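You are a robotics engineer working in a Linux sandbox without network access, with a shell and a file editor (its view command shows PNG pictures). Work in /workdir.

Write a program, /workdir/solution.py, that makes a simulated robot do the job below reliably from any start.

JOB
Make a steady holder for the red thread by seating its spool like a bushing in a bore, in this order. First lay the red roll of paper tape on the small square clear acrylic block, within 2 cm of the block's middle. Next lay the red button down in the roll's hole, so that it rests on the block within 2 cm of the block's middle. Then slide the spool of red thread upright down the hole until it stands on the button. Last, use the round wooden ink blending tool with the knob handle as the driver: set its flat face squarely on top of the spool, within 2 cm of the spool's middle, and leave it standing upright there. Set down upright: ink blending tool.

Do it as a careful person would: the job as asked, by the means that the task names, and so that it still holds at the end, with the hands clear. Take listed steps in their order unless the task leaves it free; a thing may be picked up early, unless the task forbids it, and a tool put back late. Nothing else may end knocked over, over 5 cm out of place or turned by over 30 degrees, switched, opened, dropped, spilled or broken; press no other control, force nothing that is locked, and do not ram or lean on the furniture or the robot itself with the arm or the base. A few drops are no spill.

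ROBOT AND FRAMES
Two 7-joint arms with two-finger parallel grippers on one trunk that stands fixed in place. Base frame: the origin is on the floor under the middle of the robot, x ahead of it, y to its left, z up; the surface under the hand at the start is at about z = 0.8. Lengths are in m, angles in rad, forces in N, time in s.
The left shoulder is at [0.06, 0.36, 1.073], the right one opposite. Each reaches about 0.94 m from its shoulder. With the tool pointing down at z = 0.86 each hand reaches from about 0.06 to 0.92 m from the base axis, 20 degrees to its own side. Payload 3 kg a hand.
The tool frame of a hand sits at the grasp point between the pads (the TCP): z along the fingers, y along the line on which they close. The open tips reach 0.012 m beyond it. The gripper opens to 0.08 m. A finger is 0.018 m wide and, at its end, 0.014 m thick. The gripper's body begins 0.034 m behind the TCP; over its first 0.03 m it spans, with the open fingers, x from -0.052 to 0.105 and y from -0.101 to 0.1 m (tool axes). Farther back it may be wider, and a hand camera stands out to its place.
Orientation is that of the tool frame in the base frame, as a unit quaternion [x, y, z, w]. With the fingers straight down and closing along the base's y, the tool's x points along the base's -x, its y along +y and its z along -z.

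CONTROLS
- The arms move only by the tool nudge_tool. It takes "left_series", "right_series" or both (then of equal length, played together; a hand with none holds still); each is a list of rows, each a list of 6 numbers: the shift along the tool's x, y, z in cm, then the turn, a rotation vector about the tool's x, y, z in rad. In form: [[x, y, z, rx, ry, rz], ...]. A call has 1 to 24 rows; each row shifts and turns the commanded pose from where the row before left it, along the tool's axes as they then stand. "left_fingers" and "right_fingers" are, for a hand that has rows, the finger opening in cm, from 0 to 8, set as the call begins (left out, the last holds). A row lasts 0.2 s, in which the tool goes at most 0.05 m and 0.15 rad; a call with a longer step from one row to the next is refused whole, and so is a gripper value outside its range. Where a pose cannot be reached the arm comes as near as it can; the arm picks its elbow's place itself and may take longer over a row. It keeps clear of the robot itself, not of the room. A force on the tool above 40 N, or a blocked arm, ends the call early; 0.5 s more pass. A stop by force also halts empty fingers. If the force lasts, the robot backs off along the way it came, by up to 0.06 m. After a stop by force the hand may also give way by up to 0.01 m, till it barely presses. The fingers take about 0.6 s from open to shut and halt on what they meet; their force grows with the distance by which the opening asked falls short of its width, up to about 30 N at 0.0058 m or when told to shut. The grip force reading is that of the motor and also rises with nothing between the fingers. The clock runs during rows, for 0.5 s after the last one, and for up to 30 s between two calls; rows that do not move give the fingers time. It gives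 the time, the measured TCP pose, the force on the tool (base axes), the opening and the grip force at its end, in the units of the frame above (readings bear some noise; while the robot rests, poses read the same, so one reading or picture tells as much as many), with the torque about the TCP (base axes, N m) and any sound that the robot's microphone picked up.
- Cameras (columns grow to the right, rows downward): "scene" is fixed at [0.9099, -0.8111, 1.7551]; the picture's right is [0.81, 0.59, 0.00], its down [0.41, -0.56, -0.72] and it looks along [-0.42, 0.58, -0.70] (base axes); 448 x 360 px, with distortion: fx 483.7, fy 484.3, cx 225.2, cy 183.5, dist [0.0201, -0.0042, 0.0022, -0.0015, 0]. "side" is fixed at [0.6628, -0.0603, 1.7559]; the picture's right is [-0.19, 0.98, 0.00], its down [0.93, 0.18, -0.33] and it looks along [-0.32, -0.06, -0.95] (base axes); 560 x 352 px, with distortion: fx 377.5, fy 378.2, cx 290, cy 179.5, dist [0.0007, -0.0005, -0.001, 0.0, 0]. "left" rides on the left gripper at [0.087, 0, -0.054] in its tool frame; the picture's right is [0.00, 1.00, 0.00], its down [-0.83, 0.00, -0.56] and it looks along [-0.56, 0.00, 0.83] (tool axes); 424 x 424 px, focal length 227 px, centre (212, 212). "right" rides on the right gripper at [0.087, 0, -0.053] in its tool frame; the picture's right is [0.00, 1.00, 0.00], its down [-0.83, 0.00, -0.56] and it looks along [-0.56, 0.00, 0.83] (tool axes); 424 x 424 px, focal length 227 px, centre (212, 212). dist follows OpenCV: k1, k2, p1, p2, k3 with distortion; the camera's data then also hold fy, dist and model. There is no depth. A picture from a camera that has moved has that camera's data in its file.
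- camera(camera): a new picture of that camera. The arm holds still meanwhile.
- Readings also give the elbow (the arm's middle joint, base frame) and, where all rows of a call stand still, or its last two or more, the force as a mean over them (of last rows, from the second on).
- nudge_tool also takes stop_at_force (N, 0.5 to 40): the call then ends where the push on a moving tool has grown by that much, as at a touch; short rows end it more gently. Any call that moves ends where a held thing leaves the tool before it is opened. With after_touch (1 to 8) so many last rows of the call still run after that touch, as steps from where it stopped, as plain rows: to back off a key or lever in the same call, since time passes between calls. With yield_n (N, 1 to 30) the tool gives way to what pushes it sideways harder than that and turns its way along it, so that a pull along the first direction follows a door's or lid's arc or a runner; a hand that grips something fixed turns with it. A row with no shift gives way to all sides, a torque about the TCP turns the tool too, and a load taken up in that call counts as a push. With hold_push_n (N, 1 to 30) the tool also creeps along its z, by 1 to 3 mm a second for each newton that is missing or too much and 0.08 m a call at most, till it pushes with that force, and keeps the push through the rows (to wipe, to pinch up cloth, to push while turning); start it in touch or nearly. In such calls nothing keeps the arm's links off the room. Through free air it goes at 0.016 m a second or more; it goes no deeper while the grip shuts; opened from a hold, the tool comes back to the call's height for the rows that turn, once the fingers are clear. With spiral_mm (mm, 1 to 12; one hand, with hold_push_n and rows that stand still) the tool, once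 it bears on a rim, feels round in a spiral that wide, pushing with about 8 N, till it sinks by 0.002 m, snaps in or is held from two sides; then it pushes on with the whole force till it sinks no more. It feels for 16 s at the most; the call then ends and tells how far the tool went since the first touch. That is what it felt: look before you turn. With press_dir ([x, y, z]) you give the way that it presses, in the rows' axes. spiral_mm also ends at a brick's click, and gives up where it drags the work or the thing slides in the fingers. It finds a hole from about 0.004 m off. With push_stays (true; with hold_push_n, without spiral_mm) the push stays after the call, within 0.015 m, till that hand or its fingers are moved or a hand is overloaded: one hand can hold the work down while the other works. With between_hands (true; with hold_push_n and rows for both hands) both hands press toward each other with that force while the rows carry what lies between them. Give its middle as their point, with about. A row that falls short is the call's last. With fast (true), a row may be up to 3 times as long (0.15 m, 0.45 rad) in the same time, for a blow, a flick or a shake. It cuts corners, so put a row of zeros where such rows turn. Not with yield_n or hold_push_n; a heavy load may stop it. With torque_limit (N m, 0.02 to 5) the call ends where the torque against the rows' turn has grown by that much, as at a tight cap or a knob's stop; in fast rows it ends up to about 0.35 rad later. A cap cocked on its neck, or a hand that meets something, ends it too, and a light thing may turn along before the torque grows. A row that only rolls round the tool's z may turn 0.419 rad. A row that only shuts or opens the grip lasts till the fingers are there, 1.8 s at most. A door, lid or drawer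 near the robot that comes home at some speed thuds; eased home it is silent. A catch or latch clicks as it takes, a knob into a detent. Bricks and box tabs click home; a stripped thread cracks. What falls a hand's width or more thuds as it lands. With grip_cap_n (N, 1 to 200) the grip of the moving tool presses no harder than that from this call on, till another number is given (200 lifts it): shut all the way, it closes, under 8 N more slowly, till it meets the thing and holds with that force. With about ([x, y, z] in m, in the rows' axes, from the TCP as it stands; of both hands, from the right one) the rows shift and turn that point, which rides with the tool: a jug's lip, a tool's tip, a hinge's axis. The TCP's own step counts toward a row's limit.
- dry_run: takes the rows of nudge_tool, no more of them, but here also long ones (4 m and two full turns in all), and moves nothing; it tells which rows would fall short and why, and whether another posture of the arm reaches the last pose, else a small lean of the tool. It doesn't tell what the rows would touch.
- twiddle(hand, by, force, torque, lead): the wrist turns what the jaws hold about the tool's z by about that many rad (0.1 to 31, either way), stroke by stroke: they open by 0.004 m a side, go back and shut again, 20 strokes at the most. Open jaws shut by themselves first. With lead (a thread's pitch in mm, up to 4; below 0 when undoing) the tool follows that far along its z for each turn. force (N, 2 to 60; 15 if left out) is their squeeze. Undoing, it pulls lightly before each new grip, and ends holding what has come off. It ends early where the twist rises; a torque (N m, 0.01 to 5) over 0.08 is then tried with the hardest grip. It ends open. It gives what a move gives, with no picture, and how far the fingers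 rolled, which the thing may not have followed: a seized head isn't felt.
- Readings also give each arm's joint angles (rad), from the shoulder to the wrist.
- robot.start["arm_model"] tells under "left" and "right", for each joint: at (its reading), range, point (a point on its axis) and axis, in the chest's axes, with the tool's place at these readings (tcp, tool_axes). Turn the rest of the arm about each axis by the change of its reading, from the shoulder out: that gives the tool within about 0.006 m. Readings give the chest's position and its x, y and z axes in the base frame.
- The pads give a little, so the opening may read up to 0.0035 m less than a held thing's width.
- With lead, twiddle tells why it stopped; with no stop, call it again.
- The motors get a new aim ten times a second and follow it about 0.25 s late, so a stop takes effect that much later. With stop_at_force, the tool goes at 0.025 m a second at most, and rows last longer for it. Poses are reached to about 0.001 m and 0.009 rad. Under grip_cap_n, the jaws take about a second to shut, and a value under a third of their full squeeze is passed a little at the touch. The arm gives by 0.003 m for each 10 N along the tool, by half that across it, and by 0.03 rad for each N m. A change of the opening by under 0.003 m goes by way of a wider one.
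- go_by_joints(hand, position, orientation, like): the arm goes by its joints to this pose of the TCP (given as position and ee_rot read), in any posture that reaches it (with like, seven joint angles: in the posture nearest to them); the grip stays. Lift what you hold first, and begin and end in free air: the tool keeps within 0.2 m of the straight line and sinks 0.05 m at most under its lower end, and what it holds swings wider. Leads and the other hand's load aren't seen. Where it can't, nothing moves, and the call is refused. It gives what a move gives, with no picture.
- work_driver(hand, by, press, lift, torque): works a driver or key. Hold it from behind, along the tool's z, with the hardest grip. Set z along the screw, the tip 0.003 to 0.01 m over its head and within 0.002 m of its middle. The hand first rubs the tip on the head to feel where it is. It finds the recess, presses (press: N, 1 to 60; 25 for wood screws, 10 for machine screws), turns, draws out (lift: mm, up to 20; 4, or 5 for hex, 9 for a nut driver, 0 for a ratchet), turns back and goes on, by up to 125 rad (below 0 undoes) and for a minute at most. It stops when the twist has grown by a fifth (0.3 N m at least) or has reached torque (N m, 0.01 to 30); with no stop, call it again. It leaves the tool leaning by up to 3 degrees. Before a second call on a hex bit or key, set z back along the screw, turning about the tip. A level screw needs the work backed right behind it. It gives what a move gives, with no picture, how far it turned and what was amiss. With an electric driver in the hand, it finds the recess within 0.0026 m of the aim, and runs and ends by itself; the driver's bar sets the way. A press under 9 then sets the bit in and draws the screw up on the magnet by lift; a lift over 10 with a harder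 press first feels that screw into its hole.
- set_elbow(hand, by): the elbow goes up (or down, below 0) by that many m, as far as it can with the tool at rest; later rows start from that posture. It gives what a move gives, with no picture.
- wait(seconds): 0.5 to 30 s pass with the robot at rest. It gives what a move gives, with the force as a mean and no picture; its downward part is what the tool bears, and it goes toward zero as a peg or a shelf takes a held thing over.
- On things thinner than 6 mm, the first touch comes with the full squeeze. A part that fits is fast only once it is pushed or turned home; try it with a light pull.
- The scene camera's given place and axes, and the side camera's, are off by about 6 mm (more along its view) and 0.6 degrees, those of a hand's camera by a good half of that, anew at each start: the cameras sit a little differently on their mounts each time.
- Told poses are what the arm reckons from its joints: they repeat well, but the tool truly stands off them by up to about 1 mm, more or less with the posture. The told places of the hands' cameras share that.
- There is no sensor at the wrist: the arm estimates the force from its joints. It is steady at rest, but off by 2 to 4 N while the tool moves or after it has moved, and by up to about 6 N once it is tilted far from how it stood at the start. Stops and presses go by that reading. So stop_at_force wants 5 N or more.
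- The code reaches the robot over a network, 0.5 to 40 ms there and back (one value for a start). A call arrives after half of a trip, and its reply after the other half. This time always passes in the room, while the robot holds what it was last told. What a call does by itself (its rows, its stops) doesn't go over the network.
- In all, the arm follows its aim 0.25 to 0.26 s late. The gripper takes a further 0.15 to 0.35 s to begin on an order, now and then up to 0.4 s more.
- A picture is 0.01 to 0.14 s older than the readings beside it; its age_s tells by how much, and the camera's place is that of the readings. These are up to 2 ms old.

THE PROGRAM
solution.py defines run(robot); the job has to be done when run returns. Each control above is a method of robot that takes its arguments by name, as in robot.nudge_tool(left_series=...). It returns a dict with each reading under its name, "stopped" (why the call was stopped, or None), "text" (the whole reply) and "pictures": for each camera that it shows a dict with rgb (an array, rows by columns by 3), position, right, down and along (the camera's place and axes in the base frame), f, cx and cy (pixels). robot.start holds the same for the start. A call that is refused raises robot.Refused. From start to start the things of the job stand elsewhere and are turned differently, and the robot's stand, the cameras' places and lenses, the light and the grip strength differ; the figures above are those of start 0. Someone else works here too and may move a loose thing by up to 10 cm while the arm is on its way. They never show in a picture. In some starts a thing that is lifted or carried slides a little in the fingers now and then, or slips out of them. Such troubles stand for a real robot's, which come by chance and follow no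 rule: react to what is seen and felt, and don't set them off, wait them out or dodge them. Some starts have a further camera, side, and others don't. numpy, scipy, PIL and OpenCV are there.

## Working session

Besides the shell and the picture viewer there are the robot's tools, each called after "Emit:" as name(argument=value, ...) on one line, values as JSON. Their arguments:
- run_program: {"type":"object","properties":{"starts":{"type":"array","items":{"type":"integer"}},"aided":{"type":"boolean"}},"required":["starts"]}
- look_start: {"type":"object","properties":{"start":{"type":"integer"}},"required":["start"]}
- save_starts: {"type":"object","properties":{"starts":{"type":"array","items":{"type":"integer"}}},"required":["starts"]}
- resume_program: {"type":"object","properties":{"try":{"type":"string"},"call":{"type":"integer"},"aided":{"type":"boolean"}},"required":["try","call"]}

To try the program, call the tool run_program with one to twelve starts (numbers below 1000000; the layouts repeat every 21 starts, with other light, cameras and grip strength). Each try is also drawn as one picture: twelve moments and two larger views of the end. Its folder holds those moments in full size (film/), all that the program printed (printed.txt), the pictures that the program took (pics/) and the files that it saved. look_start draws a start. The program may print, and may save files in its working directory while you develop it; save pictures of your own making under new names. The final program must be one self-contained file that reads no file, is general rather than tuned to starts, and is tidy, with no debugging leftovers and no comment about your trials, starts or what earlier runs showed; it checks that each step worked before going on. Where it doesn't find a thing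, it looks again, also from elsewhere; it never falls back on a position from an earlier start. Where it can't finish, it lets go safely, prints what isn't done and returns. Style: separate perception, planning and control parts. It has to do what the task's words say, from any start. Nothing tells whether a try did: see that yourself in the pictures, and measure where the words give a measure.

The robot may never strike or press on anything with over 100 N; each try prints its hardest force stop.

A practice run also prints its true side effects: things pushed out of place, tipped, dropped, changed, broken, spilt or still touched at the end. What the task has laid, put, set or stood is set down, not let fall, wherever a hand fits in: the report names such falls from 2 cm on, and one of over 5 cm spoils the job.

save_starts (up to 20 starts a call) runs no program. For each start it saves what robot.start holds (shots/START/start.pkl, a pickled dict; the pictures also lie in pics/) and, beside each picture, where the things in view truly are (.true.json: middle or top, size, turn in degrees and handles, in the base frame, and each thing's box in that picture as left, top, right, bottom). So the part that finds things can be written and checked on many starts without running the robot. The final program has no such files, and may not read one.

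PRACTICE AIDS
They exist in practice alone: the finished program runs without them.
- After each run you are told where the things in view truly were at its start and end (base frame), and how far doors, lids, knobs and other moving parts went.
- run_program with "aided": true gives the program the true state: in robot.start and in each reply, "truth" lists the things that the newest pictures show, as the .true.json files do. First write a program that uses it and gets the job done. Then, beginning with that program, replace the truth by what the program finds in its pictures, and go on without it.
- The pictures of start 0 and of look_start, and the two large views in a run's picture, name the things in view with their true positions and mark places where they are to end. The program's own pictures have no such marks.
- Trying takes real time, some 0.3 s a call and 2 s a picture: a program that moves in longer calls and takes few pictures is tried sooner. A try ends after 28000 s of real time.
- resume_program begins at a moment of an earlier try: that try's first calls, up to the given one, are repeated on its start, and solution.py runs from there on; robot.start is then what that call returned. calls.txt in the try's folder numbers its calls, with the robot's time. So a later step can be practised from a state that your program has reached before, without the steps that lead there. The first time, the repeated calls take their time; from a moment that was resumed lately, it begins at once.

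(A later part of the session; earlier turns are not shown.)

```bash
cd /workdir; for s in 38 14; do echo == $s; cat runs/068_start$s/log.txt | cut -c1-130 | grep -v "^roll\|^w \|^land"; done
```

```text
== 38
hybrid (0.054, 0, -0.008, 25, 0)
released T0 | -0.4 0.1 39.1 | F 0 -1 0 | r -0,-0 y84 t0 sp t1 x-0.4 v0 h-0.4 y44 w 44.3
tool 0.0188
touch T0 | -0.0 -0.0 -0.3 | F 0 1 0 | r -0,-0 y84 t0 sp t0 x0.0 v0 h-0.5 y44 w 18.8
F4 a0 x-0.0 T0 | -0.0 -0.0 -0.5 | F 0 1 2 | r -0,-0 y84 t0 sp t0 x0.0 v0 h-0.5 y44 w 18.8
F4 a4 x-0.4 T4 | -0.5 -0.3 -0.5 | F 0 1 4 | r 1,-0 y84 t1 sp t4 x-0.5 v0 h-0.4 y44 w 18.8
F4 a8 x-0.8 T8 | -0.3 -0.1 -0.8 | F -1 0 4 | r 1,-0 y84 t0 sp t9 x-1.4 v0 h-1.2 y44 w 18.8
F4 a12 x-1.2 T12 | -1.1 -0.4 -0.9 | F -1 1 5 | r 1,-0 y84 t0 sp t13 x-1.7 v-1 h-0.9 y44 w 18.8
F4 a17 x-1.6 T17 | -1.4 -0.5 -0.9 | F -1 1 2 | r -0,-0 y84 t0 sp t17 x-1.2 v-0 h-0.5 y44 w 18.8
F4 a21 x-2.0 T21 | -2.0 -0.5 -1.1 | F 0 2 6 | r -0,-1 y84 t0 sp t21 x-2.7 v1 h-1.0 y44 w 18.8
F4 a25 x-2.3 T25 | -2.7 -0.1 -1.1 | F 0 1 4 | r -1,-0 y84 t0 sp t26 x-2.3 v-0 h-1.3 y45 w 18.8
F4 a19 x3.3 T19 | 2.9 0.0 43.5 | F 0 1 2 | r -1,-0 y84 t0 sp t25 x-3.0 v-0 h-0.4 y44 w 18.8
F4 a12 x3.3 T13 | 3.5 -0.3 42.8 | F 0 2 4 | r -2,-0 y84 t0 sp t26 x-1.3 v-0 h-1.3 y43 w 18.8
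F4 a6 x3.3 T7 | 2.9 -0.1 43.0 | F 2 0 3 | r -2,-0 y84 t0 sp t25 x-2.0 v-0 h-0.4 y43 w 18.8
F4 a0 x3.3 T1 | 2.7 -0.5 43.2 | F 2 1 5 | r -2,-0 y84 t0 sp t24 x-1.7 v-0 h-1.6 y42 w 18.8
F8 a0 x3.3 T1 | 2.7 -0.5 43.1 | F 2 1 5 | r -2,-0 y84 t0 sp t25 x-2.0 v-0 h-1.4 y42 w 18.8
F12 a0 x3.3 T1 | 3.8 -0.2 42.4 | F 2 0 9 | r -2,-0 y84 t0 sp t26 x-1.3 v-0 h-2.3 y43 w 18.8
F14 a0 x3.3 T1 | 2.6 -0.2 42.1 | F 2 0 12 | r -3,-1 y84 t0 sp t26 x-1.3 v-0 h-2.3 y43 w 18.8
F16 a0 x3.3 T1 | 3.3 -1.4 41.3 | F 2 0 13 | r -3,-1 y84 t1 sp t28 x-1.0 v-0 h-2.9 y43 w 18.8
F18 a0 x3.3 T1 | 3.7 -0.9 38.5 | F 2 0 12 | r -3,-1 y84 t0 sp t29 x-1.3 v-0 h-4.8 y43 w 18.8
F20 a0 x3.3 T2 | 3.4 -0.0 34.9 | F 2 1 11 | r -4,-1 y84 t0 sp t34 x-1.9 v0 h-7.8 y44 w 18.8
F20 a0 x1.3 T2 | 0.4 -0.1 34.3 | F 1 2 17 | r -5,-1 y85 t1 sp t31 x-1.0 v0 h-9.4 y44 w 18.8
F23 a0 x-0.7 T2 | -2.1 -0.3 34.0 | F 1 2 21 | r -5,-1 y85 t1 sp t29 x-1.3 v-0 h-9.8 y43 w 18.8
F26 a0 x-2.7 T2 | -4.2 -0.6 33.7 | F -1 1 23 | r -5,-1 y85 t1 sp t27 x-1.7 v-0 h-10.1 y42 w 18.8
F29 a0 x-4.7 T2 | -5.9 -0.8 33.4 | F -1 1 26 | r -5,0 y85 t1 sp t24 x-1.6 v-1 h-10.6 y42 w 18.8
F31 a0 x-6.7 T2 | -6.6 -0.4 32.2 | F 1 2 28 | r -6,0 y85 t1 sp t19 x0.1 v-0 h-11.3 y41 w 18.8
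F31 a0 x-8.7 T8 | -8.1 0.0 29.6 | F 2 1 23 | r -6,0 y85 t2 sp t11 x-1.0 v-1 h-13.1 y40 w 19.0
F31 a0 x-10.7 T8 | -11.7 -0.5 28.2 | F 1 1 26 | r -7,-0 y85 t1 sp t7 x-0.5 v-1 h-14.3 y40 w 19.0
F31 a0 x-12.7 T6 | -13.8 0.3 27.7 | F -1 0 28 | r -7,-0 y85 t1 sp t5 x0.1 v0 h-14.4 y40 w 19.0
F31 a0 x-14.5 T4 | -16.0 -0.3 26.9 | F -2 1 29 | r -6,0 y85 t1 sp t3 x-0.1 v0 h-15.4 y40 w 19.0
F31 a0 x-14.5 T4 | -15.9 -0.2 26.5 | F -2 0 29 | r -6,0 y84 t1 sp t3 x-0.1 v0 h-15.4 y40 w 19.0
F31 a0 x-14.5 T3 | -15.7 0.0 25.8 | F -2 0 30 | r -5,-1 y84 t1 sp t2 x0.2 v0 h-15.4 y39 w 19.0
F31 a0 x-14.5 T3 | -14.8 -0.2 25.3 | F -3 0 30 | r -4,-1 y85 t1 sp t2 x0.2 v0 h-15.4 y40 w 19.2
F31 a0 x-14.5 T2 | -14.6 -0.2 25.1 | F -3 0 30 | r -3,-1 y85 t1 sp t2 x-0.7 v0 h-15.4 y40 w 19.2
F31 a0 x-14.5 T1 | -14.4 0.4 24.8 | F -2 -1 30 | r -2,-0 y85 t1 sp t1 x-0.4 v0 h-15.4 y40 w 19.2
up T0 | -14.8 -1.0 45.8 | F 0 1 -1 | r -2,-0 y85 t0 sp t0 x0.0 v0 h-14.5 y40 w 19.2
== 14
hybrid (0.054, 1, -0.008, 25, 8)
released T0 | 0.6 1.0 39.1 | F -2 2 -1 | r -0,0 y-163 t0 sp t1 x-0.4 v0 h-0.4 y43 w 43.7
tool 0.019
touch T1 | -0.4 -0.3 -0.7 | F -2 2 -1 | r -0,0 y-163 t0 sp t0 x0.0 v0 h-0.5 y43 w 19.0
F4 a0 x-0.0 T1 | 0.1 0.1 -1.0 | F -2 3 3 | r -0,0 y-163 t0 sp t1 x-0.4 v0 h-0.4 y43 w 19.0
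F4 a4 x-0.4 T5 | -0.8 -0.2 -1.2 | F -3 3 4 | r -0,0 y-163 t0 sp t5 x-0.9 v0 h-0.4 y43 w 19.0
F4 a8 x-0.8 T9 | -0.9 -0.7 -1.4 | F -2 1 3 | r -0,0 y-163 t0 sp t10 x-1.7 v0 h-1.1 y44 w 19.0
F4 a12 x-1.2 T14 | -0.5 -0.3 -1.7 | F 0 1 4 | r -0,0 y-163 t0 sp t14 x-1.2 v0 h-0.8 y44 w 19.0
F4 a17 x-1.6 T18 | -1.4 -0.8 -1.7 | F 2 1 5 | r -0,0 y-163 t0 sp t18 x-2.6 v0 h-1.4 y45 w 19.0
F4 a21 x-2.0 T22 | -2.3 -0.4 -1.9 | F -1 2 4 | r -1,0 y-163 t0 sp t22 x-2.0 v0 h-0.9 y46 w 19.0
F4 a25 x-2.3 T26 | -2.2 -0.7 -1.9 | F 0 1 4 | r -1,0 y-163 t0 sp t26 x-2.4 v0 h-1.3 y47 w 19.0
F4 a21 x3.5 T22 | 3.7 0.2 42.3 | F 1 1 4 | r -2,0 y-163 t0 sp t27 x-1.7 v0 h-1.1 y47 w 19.0
F4 a16 x3.5 T18 | 4.3 0.0 42.3 | F 0 0 2 | r -2,0 y-163 t0 sp t27 x-1.7 v0 h-1.1 y47 w 19.0
F4 a12 x3.5 T13 | 3.8 0.1 42.2 | F 3 0 4 | r -2,0 y-163 t0 sp t26 x-1.4 v0 h-1.3 y47 w 19.0
F4 a8 x3.5 T9 | 3.7 -0.2 42.1 | F 1 2 4 | r -2,0 y-163 t0 sp t27 x-2.7 v0 h-1.1 y47 w 19.0
F8 a8 x3.5 T9 | 3.9 -0.4 41.8 | F 1 2 5 | r -2,0 y-163 t0 sp t27 x-1.7 v0 h-1.1 y47 w 19.0
F12 a8 x3.5 T9 | 3.6 -0.2 41.5 | F 3 2 9 | r -3,0 y-163 t0 sp t27 x-1.7 v0 h-2.1 y47 w 19.0
F14 a8 x3.5 T9 | 3.8 -0.7 40.9 | F 3 2 12 | r -3,0 y-163 t0 sp t28 x-2.1 v0 h-1.9 y47 w 19.0
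F16 a8 x3.5 T9 | 3.1 -1.2 39.6 | F 3 0 11 | r -3,0 y-163 t1 sp t27 x-1.7 v0 h-3.1 y47 w 19.0
F18 a8 x3.5 T9 | 3.7 -0.3 36.8 | F 1 0 11 | r -4,0 y-163 t0 sp t29 x-1.4 v0 h-5.8 y48 w 19.0
F20 a8 x3.5 T9 | 3.6 -0.7 34.0 | F 1 1 11 | r -5,0 y-163 t0 sp t30 x-0.7 v0 h-8.6 y48 w 19.0
F20 a8 x1.5 T10 | 0.4 0.4 33.1 | F 0 0 13 | r -6,1 y-163 t1 sp t26 x-0.4 v-1 h-10.3 y47 w 19.0
F23 a6 x-0.5 T11 | -1.8 -0.2 31.5 | F 0 0 16 | r -6,1 y-163 t1 sp t21 x-1.7 v-1 h-11.0 y46 w 19.0
F26 a5 x-2.5 T11 | -4.0 -0.6 30.0 | F 0 2 18 | r -7,1 y-163 t1 sp t16 x-0.9 v-1 h-12.6 y45 w 19.0
F29 a3 x-4.5 T10 | -6.6 0.2 28.5 | F 0 1 23 | r -7,1 y-163 t1 sp t11 x-0.1 v0 h-13.1 y45 w 19.0
F31 a2 x-6.5 T9 | -7.9 0.1 27.6 | F -1 1 26 | r -7,1 y-163 t1 sp t9 x-0.4 v0 h-14.2 y44 w 19.0
F31 a0 x-8.5 T6 | -9.5 0.2 26.8 | F -2 1 28 | r -7,1 y-163 t0 sp t6 x-0.2 v0 h-14.3 y44 w 19.0
F31 a0 x-10.5 T5 | -11.2 0.2 26.3 | F -2 1 30 | r -6,1 y-163 t1 sp t4 x-0.5 v0 h-15.4 y44 w 19.0
F31 a0 x-12.5 T3 | -13.0 0.1 25.6 | F 0 0 29 | r -6,1 y-163 t1 sp t3 x-0.1 v0 h-15.4 y44 w 19.0
F31 a0 x-14.5 T2 | -15.0 0.3 25.0 | F -1 0 28 | r -6,1 y-163 t1 sp t2 x-0.7 v0 h-15.4 y44 w 19.0
F31 a0 x-14.5 T1 | -15.5 -0.2 24.7 | F -2 0 30 | r -6,1 y-163 t1 sp t1 x0.6 v0 h-15.4 y44 w 19.0
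up T0 | -14.5 0.4 45.2 | F 1 2 0 | r -5,1 y-163 t0 sp t0 x0.0 v0 h-14.5 y44 w 19.0
```

```bash
cd /workdir; mkdir -p dev/src_v6; cp src/* dev/src_v6/; rm src/55_fitter.py; cp dev/src_v5/* src/; cat src/60_job.py src/50_bench.py
```

```text
# =====================================================================================
# The job
# =====================================================================================

MOST_TROUBLES = 14
MOST_CORRECTIONS = 12
CENTRED = 0.45 * MM      # how far the spool may be off the middle of the hole by the arm's reckoning
SEEN_CENTRED = 0.9 * MM  # and by a picture
ON_PLACE = 12 * MM       # how far a thing may be off the middle of what it stands on


@dataclass(frozen=True)
class Step:
    """act brings a thing to its place; check raises Misplaced unless it is there."""
    shape: Shape
    words: str
    act: callable
    check: callable


class Job:
    """The four steps, and what to do when one of them goes wrong."""

    def __init__(self, robot):
        self.bench = Bench(robot)
        self.steps = (Step(ROLL, "lay the tape roll on the block", self.lay_roll, self.check_roll),
                      Step(BUTTON, "lay the red button in the roll's hole", self.lay_button, self.check_button),
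                      Step(SPOOL, "slide the spool into the roll's hole", self.seat_spool, self.check_spool),
                      Step(TOOL, "stand the blending tool on the spool", self.stand_tool, self.check_tool))
        self.acted = 0    # how many steps have been carried out
        self.checked = 0  # how many of them have been seen to hold
        self.spool_gap = None  # between the spool's foot and the button

    # ----- shared by the steps -----

    def placed(self, shape):
        """A thing that an earlier step has placed."""
        if shape not in self.bench.things:
            raise Misplaced(shape, "has gone from its place")
        return self.bench.things[shape]

    def make_room(self, shape):
        """Set aside what belongs above a thing but is already on or beside the block."""
        bench = self.bench
        for later in reversed(SHAPES[SHAPES.index(shape) + 1:]):
            body = bench.things.get(later)
            if body is not None and gap(body.foot, bench.block) < BLOCK_SIDE and bench.confirm(body)[0] is not None:
                bench.set_aside(later)

    def views_of(self, arm, place, point):
        """Views of the point to which a load is to go, taken one by one as they are needed."""
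        for pose in aiming_vantages(arm.reach, point, place, arm.load, self.bench.others(arm.load.shape)):
            yield self.bench.look_from(arm, pose)

    def fetch_for(self, shape, support_shape):
        """Bring a thing beside its support and see that again; gives the arm, its pose there and the support."""
        bench = self.bench
        self.make_room(shape)
        arm, place = bench.fetch(shape, self.placed(support_shape).top)
        known, base = self.placed(support_shape), [self.placed(ROLL)] if support_shape is SPOOL else []
        for view in self.views_of(arm, place, known.top):
            support = fit(view, known, 10, bench.others(support_shape), base)
            if support.score >= support_shape.least_score:
                bench.note(support)
                return arm, place, support
        raise Misplaced(support_shape, "is no longer in its place")

    def inspect(self, shape, foot):
        """Measure a thing that should stand on a point; gives it and the views."""
        body, views = self.bench.confirm(self.bench.things.get(shape, Body(shape, foot)))
        if body is None:
            raise Misplaced(shape, "does not stand where it was set")
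        if gap(body.foot, foot) > ON_PLACE or body.slant > 2 * UPRIGHT:
            raise Misplaced(shape, "is off its place")
        return body, views

    # ----- the steps -----

    def lay_roll(self):
        bench = self.bench
        block = bench.find_block()
        self.make_room(ROLL)
        arm, place = bench.fetch(ROLL, block)
        views = self.views_of(arm, place, block)
        if not any(found.score > 0.6 for view in views for found in search_blocks(view, block, 15 * MM)):
            raise Trouble("the block is no longer in its place")
        bench.release(arm, bench.set_down(arm, place, block))

    def check_roll(self):
        roll = self.inspect(ROLL, self.bench.block)[0]
        if abs(roll.foot[2] - self.bench.block[2]) > 6 * MM:
            raise Misplaced(ROLL, "does not have the block under it")

    def lay_button(self):
        """The fingers do not fit into the hole, so the button is let go with their tips at its rim."""
        arm, place, roll = self.fetch_for(BUTTON, ROLL)
        over_tips = tip_depth(place.lean) + (place.axes @ arm.load.foot)[2]
        self.bench.bring(arm, place, roll.top + UP * (over_tips + 1.5 * MM))
        self.bench.let_go(arm, BUTTON)

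    def check_button(self):
        """The button is glossy, so a highlight may hide its colour in any one view."""
        bench = self.bench
        roll = self.placed(ROLL)
        arm = bench.arm_to_see(roll.top, exactly=True)
        pose = overhead_vantage(arm.reach, roll.top, arm.aim.heading, bench.safe_height(arm))
        views = (bench.look_from(arm, pose.moved(aside * pose.axes[:, 1])) for aside in (0.0, 25 * MM, -25 * MM))
        button = Body(BUTTON, roll.foot, score=1.0)
        if not any(button_in_hole(view, fit(view, roll, others=[button])) for view in views):
            bench.lose(button)
            raise Misplaced(BUTTON, "does not lie flat in the roll's hole")
        bench.note(button)

    def seat_spool(self):
        """Lower the spool as far as it goes without force, and anew while it is off the middle."""
        bench = self.bench
        arm, place, roll = self.fetch_for(SPOOL, ROLL)
        bench.set_down(arm, place, roll.top)
        for _ in range(MOST_CORRECTIONS):
            if arm.carried[0].foot[2] < roll.top[2] - 8 * MM:
                break
            if gap(arm.carried[0].foot, roll.top) < CENTRED:
                seen, spool = fit_landed(arm.look(), roll, bench.others(ROLL))
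                if gap(spool.foot, seen.top) < SEEN_CENTRED and spool.slant < 2 * UPRIGHT:
                    break
                arm.take(spool.moved(roll.foot - seen.foot))
                if spool.slant >= 2 * UPRIGHT:
                    place = squared(place, arm.load)
                    bench.set_down(arm, place, roll.top, 4 * MM)
                    continue
            arm.hop(SETTLE_GAIN * at_height(roll.top - arm.carried[0].foot, 0.0))
        if gap(arm.carried[0].foot, roll.top) > SEEN_CENTRED:
            raise Trouble("the spool could not be centred on the roll's hole")
        bench.release(arm, arm.carried[0])

    def check_spool(self):
        bench = self.bench
        spool, views = self.inspect(SPOOL, self.placed(ROLL).top)
        roll, spool = fit_stack(views, self.placed(ROLL), spool)
        bench.note(roll)
        bench.note(spool)
        if gap(spool.foot, roll.foot) > 1.2 * MM or spool.slant > UPRIGHT:
            raise Misplaced(SPOOL, "does not stand upright in the middle of the roll's hole")
        self.spool_gap = spool.foot[2] - roll.foot[2] - BUTTON.height - 2 * CONTACT_GAP

    def stand_tool(self):
        arm, place, spool = self.fetch_for(TOOL, SPOOL)
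        self.bench.release(arm, self.bench.set_down(arm, place, spool.top))

    def check_tool(self):
        top = self.placed(SPOOL).top
        try:
            tool = self.inspect(TOOL, top)[0]
        except Misplaced:
            self.check_spool()  # it may have tipped under the tool
            raise
        if abs(tool.foot[2] - top[2]) > 5 * MM:
            raise Misplaced(TOOL, "does not have the spool under it")

    # ----- running them -----

    def go_on(self):
        while self.checked < len(self.steps):
            step = self.steps[self.checked]
            if self.acted == self.checked:
                step.act()
                self.acted += 1
            step.check()
            self.checked += 1

    def take_stock(self, trouble):
        """A step whose check has failed is done again; one that is only in doubt is checked again."""
        if isinstance(trouble, OutOfReach):
            self.bench.reaches[trouble.side].setbacks.append(trouble.pose)
        if isinstance(trouble, Slipped):
            self.bench.lose(trouble.body)
        if isinstance(trouble, Misplaced):
            index = SHAPES.index(trouble.shape)
            if index == self.checked:
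                self.acted = index
            self.checked = index

    def work(self):
        for _ in range(MOST_TROUBLES):
            try:
                self.bench.put_back()
                if not self.bench.surveys:
                    self.bench.survey(0, (ROLL, SPOOL, TOOL, BUTTON), block=True)
                return self.go_on()
            except Trouble as trouble:
                print("Trouble:", trouble)
                self.take_stock(trouble)

    def withdraw(self):
        """Set down whatever is still held and take both hands clear."""
        for action in (self.bench.put_back, self.bench.park):
            try:
                action()
            except Trouble as trouble:
                print("Trouble:", trouble)

    def report(self):
        missing = [step.words for step in self.steps[self.checked:]]
        if self.checked > 2 and self.spool_gap > 3 * MM:
            missing.insert(0, f"the spool does not stand on the button: it stopped in the roll's hole "
                              f"about {self.spool_gap / MM:.0f} mm above it and was not forced")
        for words in missing:
            print("Not done:", words)
        if not missing:
            print("The thread holder is built.")


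def run(robot):
    job = Job(robot)
    try:
        job.work()
    except Exception as error:  # whatever went wrong, the hands have to let go and clear
        print("Giving up:", repr(error))
    job.withdraw()
    job.report()


# =====================================================================================
# Looking and handling
# =====================================================================================

SURVEY_ROUNDS = 3   # different ways of looking over the table
MOST_SURVEYS = 10
MOST_PICKS = 12
HEADROOM = 10 * MM  # between the empty hand and the tallest thing


class Bench:
    """The two arms and what is known of the things on the table."""

    def __init__(self, robot):
        self.arms = {side: Arm(robot, side) for side in ("left", "right")}
        self.reaches = {side: arm.reach for side, arm in self.arms.items()}
        self.busy = None    # the side of the arm that is over the table while the other is parked
        self.things = {}    # shape: body, as last seen
        self.traces = {}    # shape: the point near which a thing went missing
        self.homes = {}     # shape: where a thing last stood on the table
        self.leads = {shape: [] for shape in SHAPES}  # further places where a thing may be
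        self.touched = set()  # shapes that have been handled and so may have fallen
        self.block = None   # the middle of the block's top face
        self.block_leads = []
        self.surveys = 0

    def others(self, shape):
        return [body for body in self.things.values() if body.shape is not shape]

    def spots_for(self, shape):
        taken = [body.middle for body in self.others(shape)] + ([] if self.block is None else [self.block])
        return free_spots(self.homes.get(shape), taken)

    # ----- moving -----

    def safe_height(self, arm):
        """The height of the TCP at which the empty hand passes over everything."""
        tallest = max([TABLE_Z + TOOL.height] + [body.top[2] for body in self.things.values()])
        hang = max(tip_depth(0.6), arm.aim.position[2] - hand_points(arm.aim, 0.0)[:, 2].min())
        return tallest + hang + HEADROOM

    def go(self, arm, pose, opening=None):
        if arm.load is None:
            if arm.wound_up:
                arm.travel(easy_pose(arm.side), self.safe_height(arm))
                arm.unwind()
            arm.travel(pose, self.safe_height(arm), opening)
        else:
            arm.move(*carry_route(arm.reach, arm.aim, pose, arm.load, self.others(arm.load.shape)))

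    def use(self, side):
        """An arm, with the other one out of its way."""
        if self.busy != side:
            for other in self.arms.values():
                if other.side != side:
                    self.go(other, parking_pose(other.side))
            self.busy = side
        return self.arms[side]

    def park(self):
        for arm in self.arms.values():
            self.go(arm, parking_pose(arm.side))

    def look_from(self, arm, pose):
        """A view from a pose, or from as near to it as the arm comes."""
        with suppress(OutOfReach):
            self.go(arm, pose, WIDE_OPEN)
        return arm.look()

    def arm_to_see(self, point, exactly=False):
        """The arm that best shows a point from several sides."""
        def merit(side):
            reach = self.reaches[side]
            count = len(survey_vantages(reach, point, reach.bearing(point), 0.0))
            return count > 1 and (self.arms[side].camera.calibrated or not exactly), side == self.busy, count
        return self.use(max(self.arms, key=merit))

    def views_round(self, point):
        """Views of the table round a point, from different sides."""
        arm = self.arm_to_see(point)
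        poses = survey_vantages(arm.reach, point, arm.reach.bearing(point), self.safe_height(arm), 0.14)
        return [self.look_from(arm, pose) for pose in poses]

    # ----- finding -----

    def survey(self, round_, shapes, block=False):
        """Look over the whole table with both hands and note where the things seem to be."""
        self.surveys += 1
        if self.surveys > MOST_SURVEYS:
            return
        views = []
        arms = sorted(self.arms.values(), key=lambda arm: arm.side != self.busy)
        self.busy = None
        for stations in zip(*(survey_stations(arm.side, round_) for arm in arms)):
            for arm, station in zip(arms, stations):
                self.go(arm, station, 0.0)
            views += [arm.look() for arm in arms]
        for shape in shapes:
            self.leads[shape] = self.leads_in(views, shape)[:3]
            self.follow_lead(shape)
        if block:
            self.block_leads = rank_blocks(views)[:4]

    def leads_in(self, views, shape):
        """Likely places of a thing, except where another thing was seen more surely."""
        return [lead for lead in rank(views, shape, shape in self.touched)
                if not any(gap(lead.middle, other.middle) < 15 * MM and other.score > lead.score
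                           for other in self.others(shape))]

    def follow_lead(self, shape):
        if self.leads[shape]:
            self.things[shape] = self.leads[shape].pop(0)

    def lose(self, body):
        """Note that a thing is not where it was thought to be."""
        self.things.pop(body.shape, None)
        self.traces[body.shape] = at_height(body.middle, TABLE_Z)

    def whereabouts(self, shape):
        """The likeliest place of a thing. One that is missing is sought near by, then everywhere."""
        if shape not in self.things and shape in self.traces:
            leads = self.leads_in(self.views_round(self.traces.pop(shape)), shape)
            self.leads[shape][:0] = [lead for lead in leads[:2] if lead.score > shape.least_score - 0.05]
        if shape not in self.things:
            self.follow_lead(shape)
        for round_ in range(SURVEY_ROUNDS):
            if shape not in self.things:
                self.survey(round_, [shape])
        if shape not in self.things:
            raise Trouble(f"the {shape.name} is nowhere to be seen")
        return self.things[shape]

    def find_block(self):
        """Find the block and confirm it from close by."""
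        if self.block is not None:
            self.block_leads.insert(0, Block(self.block, 1.0))
        for round_ in range(SURVEY_ROUNDS):
            if not self.block_leads:
                self.survey(round_, [], block=True)
            while self.block_leads:
                lead = self.block_leads.pop(0).middle
                sightings = [block for view in self.views_round(lead) for block in search_blocks(view, lead, 0.12)[:1]]
                best = max(sightings, key=lambda block: block.score, default=None)
                agreeing = [block.middle for block in sightings if gap(block.middle, best.middle) < 15 * MM]
                if len(agreeing) > 1 and best.score > 0.75:
                    self.block = np.mean(agreeing, axis=0) + UP * (BLOCK_HEIGHT / 2 + 2 * MM)
                    return self.block
        raise Trouble("the small acrylic block is nowhere to be seen")

    def calibrate(self, arm):
        """Find how an arm's camera sits on its mount by viewing one thing from all round."""
        tours = [(body, calibration_tour(arm.reach, body, self.safe_height(arm)))
                 for body in self.things.values() if body.shape is not TOOL and not body.lying]
        body, tour = max(tours, key=lambda option: len(option[1]) - (option[0].shape is BUTTON), default=(None, []))
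        if len(tour) < 4:
            raise Trouble(f"the {arm.side} camera has nothing to be calibrated on")
        views, others = [], self.others(body.shape)
        for pose in tour:
            views.append(self.look_from(arm, pose))
            seen = recognise(views[-1], body, others)
            if seen is None:
                return self.lose(body)
            if gap(seen.foot, body.foot) > 20 * MM:
                return self.note(seen)
        arm.camera.calibrated = all(arm.camera.calibrate([(view, fit(view, body, 14, others)) for view in views])
                                    for _ in range(2))
        if not arm.camera.calibrated:
            self.note(seen)

    def note(self, body):
        self.things[body.shape] = body

    def measure(self, arm, guess, heading=None):
        """A thing's exact place from two sides, and the views; None if it is not near the guess."""
        others = self.others(guess.shape)
        heading = arm.aim.heading if heading is None else heading
        summit = at_height(guess.middle, max(guess.top[2], guess.middle[2]))
        views = []
        for pose in survey_vantages(arm.reach, summit, heading, self.safe_height(arm)):
            views.append(self.look_from(arm, pose))
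            for earlier in views[:-1]:
                body = triangulate([earlier, views[-1]], guess, others)
                if body is not None:
                    self.note(body)
                    return body, [earlier, views[-1]]
        return None, views

    def confirm(self, guess):
        """Measure a thing with the arm that sees it best; one that is not near the guess is noted as lost."""
        body, views = self.measure(self.arm_to_see(guess.foot, exactly=True), guess)
        if body is None:
            self.lose(guess)
        return body, views

    # ----- handling -----

    def plan(self, body, foot, sides, clutter=None):
        """The next transfer by one of the arms on a thing's way to a place, and the body as it is then taken.

        A lying thing is stood up first; one that no single arm can bring there goes by way of a free spot.
        """
        reaches = {side: self.reaches[side] for side in sides}
        others, spots = self.others(body.shape), self.spots_for(body.shape)
        if body.lying:
            return plan_righting(reaches, body, spots, others)
        goals = chain([foot], relay_spots(self.reaches, body.shape, foot, spots, others))
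        plans = (plan_transfer(reaches, body, goal, others, self.busy, clutter) for goal in goals)
        return next(filter(None, plans), None), body

    def fetch(self, shape, foot):
        """Pick a thing up to bring its foot to a place; gives the arm and the pose for that place."""
        measured, refuted = [], []  # places where it was seen from close by, and where it was not
        for _ in range(MOST_PICKS):
            guess = self.whereabouts(shape)
            plan = self.plan(guess, foot, self.arms)[0]
            if plan is None:
                self.things.pop(shape)
                continue
            arm = self.use(plan.side)
            if not arm.camera.calibrated:
                self.calibrate(arm)
                continue
            body, views = self.measure(arm, guess, plan.pick.heading)
            if body is None:
                self.lose(guess)
                if any(gap(guess.middle, point) < 20 * MM for point in refuted):
                    self.traces.pop(shape)
                refuted.append(guess.middle)
                continue
            if body.ground < TABLE_Z + 1.5 * MM:
                body = body.moved(UP * (TABLE_Z - body.ground))
            if not body.lying and body.ground < TABLE_Z + 6 * MM:
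                self.homes[shape] = body.foot
            plan, body = self.plan(body, foot, [arm.side], clutter_round(views[0], body))
            again = any(gap(body.foot, point) < 2 * MM for point in measured)
            measured.append(body.foot)
            if plan is not None and self.grasp(arm, body, plan.pick, again):
                if plan.foot is foot:
                    return arm, plan.place
                self.release(arm, self.set_down(arm, plan.place, plan.foot))
        raise Trouble(f"the {shape.name} could not be picked up")

    def grasp(self, arm, body, pose, again):
        """Close the fingers round a measured thing; False if that fails or if it seems to have gone.

        One that has again been measured in the same place is taken to be there, and the fingers keep closer to it.
        """
        shape = body.shape
        summit = body.ground + (2 * shape.radius if body.lying else shape.height)
        opening = shape.grip_width + FINGER_ROOM * (0.6 if again else 1.0)
        self.go(arm, pose.at_least(summit + tip_depth(pose.lean) + 10 * MM), opening)
        arm.settle(pose.position, within=0.6 * MM)
        if not again:
            still = fit(arm.look(), body, 4, self.others(shape))
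            if gap(still.foot, body.foot) > 3 * MM or still.score < 0.6 * shape.least_score:
                return False
        self.touched.add(shape)
        closed = self.reach_down(arm, pose, shape is BUTTON) and arm.set_opening(0.0)
        if closed and abs(arm.opening - shape.grip_width) < 3 * MM:
            closing = arm.axes[:, 1]
            arm.take(body.moved(closing * ((arm.tcp - body.point(shape.grip_height)) @ closing)))
            self.things.pop(shape)
            return True
        arm.reach.setbacks.append(pose)
        self.let_go(arm, shape)
        return False

    def reach_down(self, arm, pose, to_ground):
        """Bring the open fingers down to a grip pose; False if they land on something before.

        For a flat thing the fingertips feel for the ground and then just clear it.
        """
        height = pose.position[2]
        if not arm.lower(height + 4 * MM, beyond=0.0, step=4 * MM):
            arm.settle(pose.position, within=0.6 * MM)
            if not to_ground:
                arm.lower(height, beyond=0.0, step=1 * MM)
            elif arm.lower(height, beyond=7 * MM, step=0.3 * MM):
                arm.play([arm.aim.moved(0.6 * MM * UP)] * (1 + DWELL_ROWS))
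        return -3.5 * MM < arm.tcp[2] - height < 2 * MM

    def let_go(self, arm, shape):
        """Open the fingers and draw the hand straight up."""
        arm.load = None
        arm.set_opening(shape.grip_width + FINGER_ROOM)
        arm.move(arm.aim.at_least(self.safe_height(arm)))

    def bring(self, arm, place, foot):
        """Move the load's foot exactly to a point, with the hand turned as in place."""
        self.go(arm, replace(place, position=foot - place.axes @ arm.load.foot))
        arm.settle(foot, arm.load.foot)

    def set_down(self, arm, place, foot, start=PASSING_GAP):
        """Lower the load over a point, from start above it, till it touches; gives it as it then stands."""
        self.bring(arm, place, foot + start * UP)
        arm.touch_down(arm.tcp[2] - (arm.carried[0].foot - foot)[2])
        return Body(arm.load.shape, at_height(arm.carried[0].foot, foot[2]), score=1.0)

    def release(self, arm, body):
        self.note(body)
        self.let_go(arm, body.shape)

    def set_aside(self, shape):
        spot = self.spots_for(shape)[0]
        arm, place = self.fetch(shape, spot)
        self.release(arm, self.set_down(arm, place, spot))

    def put_back(self):
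        """Set whatever is held down on a free spot."""
        for arm in self.arms.values():
            for body in arm.carried:
                arm.adopt_pose()
                for spot in self.spots_for(body.shape):
                    place = best_grip(arm.reach, Body(body.shape, spot), arm.aim.lean, self.others(body.shape),
                                      near=arm.aim.heading)[1]
                    if place is not None:
                        self.release(arm, self.set_down(arm, place, spot))
                        break
```

```bash
cd /workdir; cat dev/src_v5/30_planning.py; cat dev/build.sh; diff dev/src_v5/10_things.py dev/src_v6/10_things.py | head -5; diff dev/src_v5/20_perception.py dev/src_v6/20_perception.py
```

```text
# =====================================================================================
# Planning
# =====================================================================================

FINGERS_DOWN = Rotation.from_quat([0, 1, 0, 0])
WRIST_BEHIND_TCP = 0.207
WRIST_OFFSET = 0.088
WRIST_REACH = (0.235, 0.708)  # nearest and farthest from the shoulder, with a margin
TURN_RANGE = (-1.8, 3.35)     # that the last joint allows, counted from the arm's own direction
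TURN_STEP = 0.13              # per row
FINGERTIP = 12.6 * MM         # beyond the TCP
FINGER_WIDTH = 18 * MM
FINGER_ROOM = 16 * MM         # opening beyond a thing's width when taking it or letting it go
LEANS = (0.0, 0.25, 0.42, 0.6)
LOOK_DISTANCE = 85 * MM       # from the TCP to the top of what is looked at
CAMERA_PLACE = np.array([87, 0, -54]) * MM  # in the tool frame
UNDER_CAMERA = 82 * MM        # along the tool's x
CARRY_GAP = 30 * MM           # over the table and its low clutter; a load is kept low in case it slips
PASSING_GAP = 18 * MM         # from the things of the job; more than a load can slide in the fingers


@dataclass(frozen=True)
class Pose:
    """A pose of the TCP.

    The camera looks along the compass angle heading, lean raises its side of the hand, and bank
    tips the hand sideways.
    """
    position: np.ndarray
    heading: float
    lean: float = 0.0
    bank: float = 0.0

    @property
    def axes(self):
        return (FINGERS_DOWN * Rotation.from_euler("ZYX", [-self.heading, self.lean, self.bank])).as_matrix()

    def facing(self, axes):
        """With other tool axes; the heading changes by less than half a turn."""
        back, lean, bank = (FINGERS_DOWN.inv() * Rotation.from_matrix(axes)).as_euler("ZYX")
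        turn = (np.pi - back - self.heading) % (2 * np.pi) - np.pi
        return Pose(self.position, self.heading + turn, lean, bank)

    def turned(self, turn):
        return self.facing(Rotation.from_rotvec(turn).as_matrix() @ self.axes)

    def moved(self, shift):
        return replace(self, position=self.position + shift)

    def at_least(self, z):
        return replace(self, position=at_height(self.position, max(z, self.position[2])))


@dataclass(frozen=True)
class Reach:
    """Where an arm can go. spin is the way, +1 or -1, in which its last joint turns farther."""
    shoulder: np.ndarray
    spin: float
    setbacks: list = field(default_factory=list)  # poses in which the arm has failed

    def bearing(self, point):
        return float(np.arctan2(point[1] - self.shoulder[1], point[0] - self.shoulder[0]))

    def heading(self, point, turn):
        return self.bearing(point) + self.spin * turn

    def headings(self, point):
        return self.heading(point, np.radians(np.arange(-90, 181, 15)))

    def stretch(self, pose):
        """The distance from the shoulder to the wrist."""
        along = pose.axes[:, 2]
        flange = pose.position - WRIST_BEHIND_TCP * along - self.shoulder
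        outward = flange - (flange @ along) * along
        return float(np.linalg.norm(flange - WRIST_OFFSET * outward / np.linalg.norm(outward)))

    def margin(self, pose):
        """How far a pose lies within reach; below zero it does not."""
        if not TURN_RANGE[0] <= self.spin * (pose.heading - self.bearing(pose.position)) <= TURN_RANGE[1]:
            return -1.0
        return min(self.stretch(pose) - WRIST_REACH[0], WRIST_REACH[1] - self.stretch(pose))

    def doubt(self, pose):
        """The cost of trying again where the arm has failed, higher for the same heading."""
        return sum(4 if abs(pose.heading - failed.heading) < 0.2 else 1 for failed in self.setbacks
                   if gap(pose.position, failed.position) < 30 * MM)

    def path(self, start, goal, step):
        """Poses from start to goal that swing round the shoulder and keep within the arm's length."""
        first, last = (np.array([gap(pose.position, self.shoulder), self.bearing(pose.position), pose.position[2],
                                 pose.heading, pose.lean, pose.bank]) for pose in (start, goal))
        longest = max(WRIST_REACH[1], self.stretch(start), self.stretch(goal))

        def between(radius, bearing, z, *angles):
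            pose = Pose(at_height(self.shoulder + radius * level(bearing), z), *angles)
            return pose.moved(-level(bearing) * max(0.0, self.stretch(pose) - longest))

        count = int(max(1, np.ceil(np.linalg.norm(goal.position - start.position) / step),
                        np.ceil(np.linalg.norm((last - first)[3:]) / TURN_STEP)))
        while True:
            poses = [between(*values) for values in np.linspace(first, last, count + 1)]
            if np.linalg.norm(np.diff([pose.position for pose in poses], axis=0), axis=1).max() < 1.05 * step:
                return poses[1:]
            count += 1


def vantage(point, heading, lean=0.0, ahead=0.0, distance=LOOK_DISTANCE):
    """The pose from which a point lies at (ahead, 0, distance) in the tool frame."""
    pose = Pose(point, heading, lean)
    return pose.moved(-pose.axes @ np.array([ahead, 0.0, distance]))


def vantages(reach, point, heading, lean, ahead, distance, lowest):
    """The reachable vantages on a point, from the given heading and all others."""
    poses = (vantage(point, option, lean, ahead, distance).at_least(lowest)
             for option in [heading, *reach.headings(point)])
    return [pose for pose in poses if reach.margin(pose) > 0]


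def survey_vantages(reach, point, heading, lowest, distance=LOOK_DISTANCE):
    """Up to three reachable poses that show a point aslant and from well apart, the handiest first."""
    options = []
    for lean, ahead in product((0.0, -0.3, 0.4), (0.0, -50 * MM, -90 * MM, UNDER_CAMERA)):
        for pose in vantages(reach, point, heading, lean, ahead, distance + max(0.0, -ahead) / 2, lowest):
            ray = pose.position + pose.axes @ CAMERA_PLACE - point
            ray /= np.linalg.norm(ray)
            too_steep = max(0.0, 0.4 - np.arccos(ray[2]))
            cost = 0.3 * abs(pose.heading - heading) + 3 * abs(lean) + 15 * abs(ahead) + 10 * too_steep
            options.append((cost, pose, ray))
    poses = []
    while options and len(poses) < 3:
        _, pose, taken = min(options, key=lambda option: option[0])
        poses.append(pose)
        apart = [np.arccos(min(1.0, ray @ taken)) for _, _, ray in options]
        options = [(cost + 8 * max(0.0, 0.72 - angle), pose, ray)
                   for (cost, pose, ray), angle in zip(options, apart) if angle > 0.45]
    return poses


def overhead_vantage(reach, point, heading, lowest):
    """A reachable pose with the camera straight over a point."""
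    for lean in LEANS:
        poses = vantages(reach, point, heading, lean, CAMERA_PLACE[0] - 0.14 * np.tan(lean), LOOK_DISTANCE, lowest)
        if poses:
            return min(poses, key=lambda pose: abs(pose.heading - heading))
    raise Trouble(f"no camera can be brought over {point.round(3)}")


def aiming_vantages(reach, point, place, load, obstacles):
    """Poses beside a point from which it shows past a load: a low one, then higher ones."""
    poses = []
    for higher in (0.0, 35 * MM, 70 * MM):
        options = [lowest_pass(replace(place, position=point + aside * level(place.heading)), load, obstacles)
                   .moved(higher * UP) for aside in (60 * MM, 45 * MM, 25 * MM, 0.0)]
        poses += [pose for pose in options if reach.margin(pose) > 0][:1]
    return poses


def calibration_tour(reach, body, lowest):
    """Reachable poses that show a thing from many sides and in many parts of the picture."""
    tour = [vantage(body.top, reach.heading(body.foot, turn), 0.0, ahead, LOOK_DISTANCE + higher).at_least(lowest)
            for turn, ahead, higher in ((3.0, -0.05, 0), (2.2, 0.07, 0), (1.5, 0, 0.05), (0.6, 0.07, 0),
                                        (-0.4, -0.06, 0), (-1.5, 0, 0))]
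    return [pose for pose in tour if reach.margin(pose) > 0]


def tip_depth(lean):
    """How far the fingertips' lowest edge is under the TCP."""
    return FINGERTIP * np.cos(lean) + FINGER_WIDTH / 2 * abs(np.sin(lean))


def grip_pose(body, heading, lean):
    """The pose in which a standing thing is gripped; the fingertips end as low at any lean."""
    return Pose(body.point(body.shape.grip_height + tip_depth(lean) - FINGERTIP), heading, lean).turned(body.tilt)


def squared(pose, load):
    """The pose turned so that a load, given in the tool frame, stands upright."""
    return pose.turned(-replace(load, axis=pose.axes @ load.axis).tilt)


def hand_points(pose, opening, load=None):
    """Points on the fingers, under the palm and round the foot of a load (given in the tool frame)."""
    points = [(x, side * (opening / 2 + out), z) for side in (-1, 1) for x in (-9 * MM, 0, 9 * MM)
              for z, widest in ((FINGERTIP, 14 * MM), (0, 17 * MM), (-17 * MM, 28 * MM))
              for out in np.linspace(0, widest, 4)]
    points += product(np.linspace(-0.052, 0.105, 17), np.linspace(-0.1, 0.1, 21), [-34 * MM])
    if load is not None:
        points += list(load.ring(load.shape.radius, 0.0))
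    return pose.position + np.array(points) @ pose.axes.T


def clearance(points, obstacles):
    """The least distance from points, come down from above, to the given bodies."""
    least = 1.0
    for body in obstacles:
        spread = np.hypot(*body.axis[:2])
        for radius, height, _ in body.shape.outline:
            centre = body.point(MM * height)
            beside = np.hypot(*(points - centre)[:, :2].T) - MM * radius
            above = points[:, 2] - centre[2] - MM * radius * spread
            least = min(least, np.maximum(beside, above).min())
    return float(least)


def lowest_pass(pose, load, obstacles):
    """The pose at the least height at which the hand and its load are clear of everything."""
    points = hand_points(pose, load.shape.grip_width, load)
    rise = TABLE_Z + CARRY_GAP - points[:, 2].min()
    while clearance(points + rise * UP, obstacles) < PASSING_GAP:
        rise += 3 * MM
    return pose.moved(rise * UP)


def carry_route(reach, start, goal, load, obstacles):
    """Waypoints that keep a load low and lift it over what is in the way."""
    poses = [lowest_pass(pose, load, obstacles) for pose in [start, *reach.path(start, goal, 14 * MM)]]
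    heights = [pose.position[2] for pose in poses]
    floor = min(start.position[2], goal.position[2])
    route = [pose.at_least(max(floor, *heights[max(0, index - 1):index + 2])) for index, pose in enumerate(poses)]
    return route + [goal]


def clutter_under(pose, opening, clutter):
    """The area in cm2 of unknown things at or just beside the places of the fingertips."""
    local = (clutter - pose.position) @ Pose(pose.position, pose.heading).axes
    under = (np.abs(local[:, 0]) < 13 * MM) & (np.abs(local[:, 1]) < opening / 2 + 19 * MM)
    return 0.04 * under.sum()


def best_grip(reach, body, lean, obstacles, clutter=None, near=None):
    """(cost, pose) of the best heading in which to hold a standing thing, or (inf, None)."""
    opening = body.shape.grip_width + FINGER_ROOM
    best = (np.inf, None)
    for heading in reach.headings(body.foot):
        pose = grip_pose(body, heading, lean)
        margin = min(reach.margin(pose), reach.margin(pose.moved(0.08 * UP)))
        room = clearance(hand_points(pose, opening), obstacles) if margin > 0 else -1
        if room > 1 * MM:
            cost = (0.2 * abs(heading - (reach.bearing(body.foot) if near is None else near)) + reach.doubt(pose)
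                    + max(0, 15 * MM - room) / (3 * MM) + max(0, 30 * MM - margin) / (30 * MM))
            if clutter is not None and body.shape.grip_height < 30 * MM:
                cost += 3 * np.sqrt(clutter_under(pose, opening, clutter))
            best = min(best, (cost, pose), key=lambda option: option[0])
    return best


@dataclass(frozen=True)
class Transfer:
    """Which arm takes a thing in which pose, and in which pose it sets it down."""
    side: str
    pick: Pose
    place: Pose
    foot: np.ndarray  # where the thing is then to stand


def plan_transfer(reaches, body, foot, obstacles, favourite=None, clutter=None):
    """The easiest way to bring a standing thing's foot to a new place, or None."""
    plans = []
    for side, reach in reaches.items():
        for lean in LEANS:
            pick_lean = 0.0 if body.shape is BUTTON and lean < 0.5 else lean  # a button falls flat by itself
            pick_cost, pick = best_grip(reach, body, pick_lean, obstacles, clutter)
            place_cost, place = best_grip(reach, Body(body.shape, foot), lean, obstacles,
                                          near=reach.heading(foot, np.pi / 2))
            if pick and place:
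                cost = pick_cost + place_cost + 6 * lean + 0.3 * (side != favourite)
                plans.append((cost, Transfer(side, pick, place, foot)))
    return min(plans, key=lambda plan: plan[0], default=(0, None))[1]


def relay_spots(reaches, shape, foot, spots, obstacles):
    """The spots from which a thing can be brought on to foot."""
    return (spot for spot in spots if plan_transfer(reaches, Body(shape, spot), foot, obstacles))


def side_grips(reach, body, obstacles):
    """Reachable grips on a lying thing that have its top toward the camera, the most useful first."""
    ends = [body] if body.shape.droop else [body, body.turned(np.pi * UP)]
    for lean, lying, turns in product((-0.26, -0.1, 0.05), ends, (0, -1, 1)):
        heading = np.arctan2(-lying.axis[1], -lying.axis[0]) + 2 * np.pi * turns
        lowest = body.ground + tip_depth(lean) + 1.2 * MM
        pose = Pose(lying.point(body.shape.grip_height), heading, lean).at_least(lowest)
        room = clearance(hand_points(pose, body.shape.grip_width + FINGER_ROOM), obstacles)
        if min(reach.margin(pose), reach.margin(pose.moved(0.08 * UP))) > 0 and room > 1 * MM:
            yield pose, lying


def plan_righting(reaches, body, spots, obstacles):
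    """A transfer that tips a lying thing up onto one of the spots, and the body as it is taken."""
    lean = max(lean for lean in np.arange(0.8, 1.26, 0.05)
               if hand_points(Pose(body.shape.grip_height * UP, 0.0, lean), 0.0)[:, 2].min() > 10 * MM)
    plans = []
    for side, reach in reaches.items():
        for (pick, lying), spot, turn in product(list(side_grips(reach, body, obstacles))[:1], spots, (2.8, 2.4, 2.0)):
            place = Pose(spot + body.shape.grip_height * UP, reach.heading(spot, turn), lean)
            room = clearance(hand_points(place, body.shape.grip_width + FINGER_ROOM), obstacles)
            if min(reach.margin(place), reach.margin(place.moved(0.08 * UP))) > 0 and room > 10 * MM:
                plans.append((pick.lean, Transfer(side, pick, place, spot), lying))
    return min(plans, key=lambda plan: plan[0], default=(0, None, None))[1:]


def free_spots(home, taken):
    """Places on the table clear of the taken points: a thing's home, then places between the arms."""
    spots = [np.array([x, y, TABLE_Z]) for x in (0.42, 0.48, 0.36) for y in (0.0, 0.08, -0.08, 0.16, -0.16)]
    return [spot for spot in [home, *spots] if spot is not None
            and all(gap(spot, point) > (40 * MM if spot is home else 70 * MM) for point in taken)]


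def survey_stations(side, round_):
    """Poses from which one hand's camera sees its half of the table; each round differs."""
    sign = 1 if side == "left" else -1
    rounds = ([(x, 0.2, 1.08, 0.0) for x in (0.36, 0.52, 0.68)],
              [(0.40, 0.16, 1.03, -0.6), (0.42, 0.38, 1.03, 0.0), (0.62, 0.36, 1.03, 0.0), (0.66, 0.16, 1.03, -0.6)],
              [(0.36, 0.24, 1.14, 0.5), (0.55, 0.17, 1.14, -0.9), (0.72, 0.22, 1.14, 0.0)])
    return [Pose(np.array([x, sign * y, z]), sign * heading, 0.15) for x, y, z, heading in rounds[round_]]


def easy_pose(side):
    """High in front of the shoulder, where the arm has room to change its posture."""
    return Pose(np.array([0.5, 0.3 if side == "left" else -0.3, 1.1]), 0.0)


def parking_pose(side):
    sign = 1 if side == "left" else -1
    return Pose(np.array([0.33, sign * 0.62, 1.12]), sign * 0.6)
#!/bin/bash
cd /workdir/src
if [ "$1" = final ]; then cat [0-8]*.py > ../solution.py; else cat [0-9]*.py $1 > ../solution.py; fi
python3 -m py_compile ../solution.py && wc -l ../solution.py
62a63
> FACET = np.pi / 5  # the roll has ten flat sides, outside and in
64a66,68
> CONTACT_GAP = 0.35 * MM  # between the outlines of things that touch
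> ENTRY_SLANT = 0.55       # toward a flat side of the roll's hole, at which the spool's flange passes
12d11
< CONTACT_GAP = 0.35 * MM  # between the outlines of things that touch
130c129
<     outline = body.shape.outline
---
>     outline = [(r, max(h, body.sunk / MM), colour) for r, h, colour in body.shape.outline]
472a472,487
> 
> 
> def fit_holder(views, roll, spool, others):
>     """The roll and the spool in its hole, which have slid together; the spool's score is that of both."""
>     for view in views:
>         found = fit(view, spool, 14, others, [roll])
>         roll, spool = roll.moved(found.foot - spool.foot), found
>     roll, spool = fit_stack(views, roll, spool)
>     return roll, replace(spool, score=float(np.mean([Template(view, [roll, spool], others).score() for view in views])))
> 
> 
> def flat_side(angles, widths):
>     """The compass angle of a flat side of the roll, from its widths along several compass angles."""
>     def misfit(corner):
>         return np.std(np.array(widths) / np.cos((np.array(angles) - corner + FACET / 2) % FACET - FACET / 2))
>     return min(np.linspace(0, FACET, 72, endpoint=False), key=misfit) + FACET / 2
```

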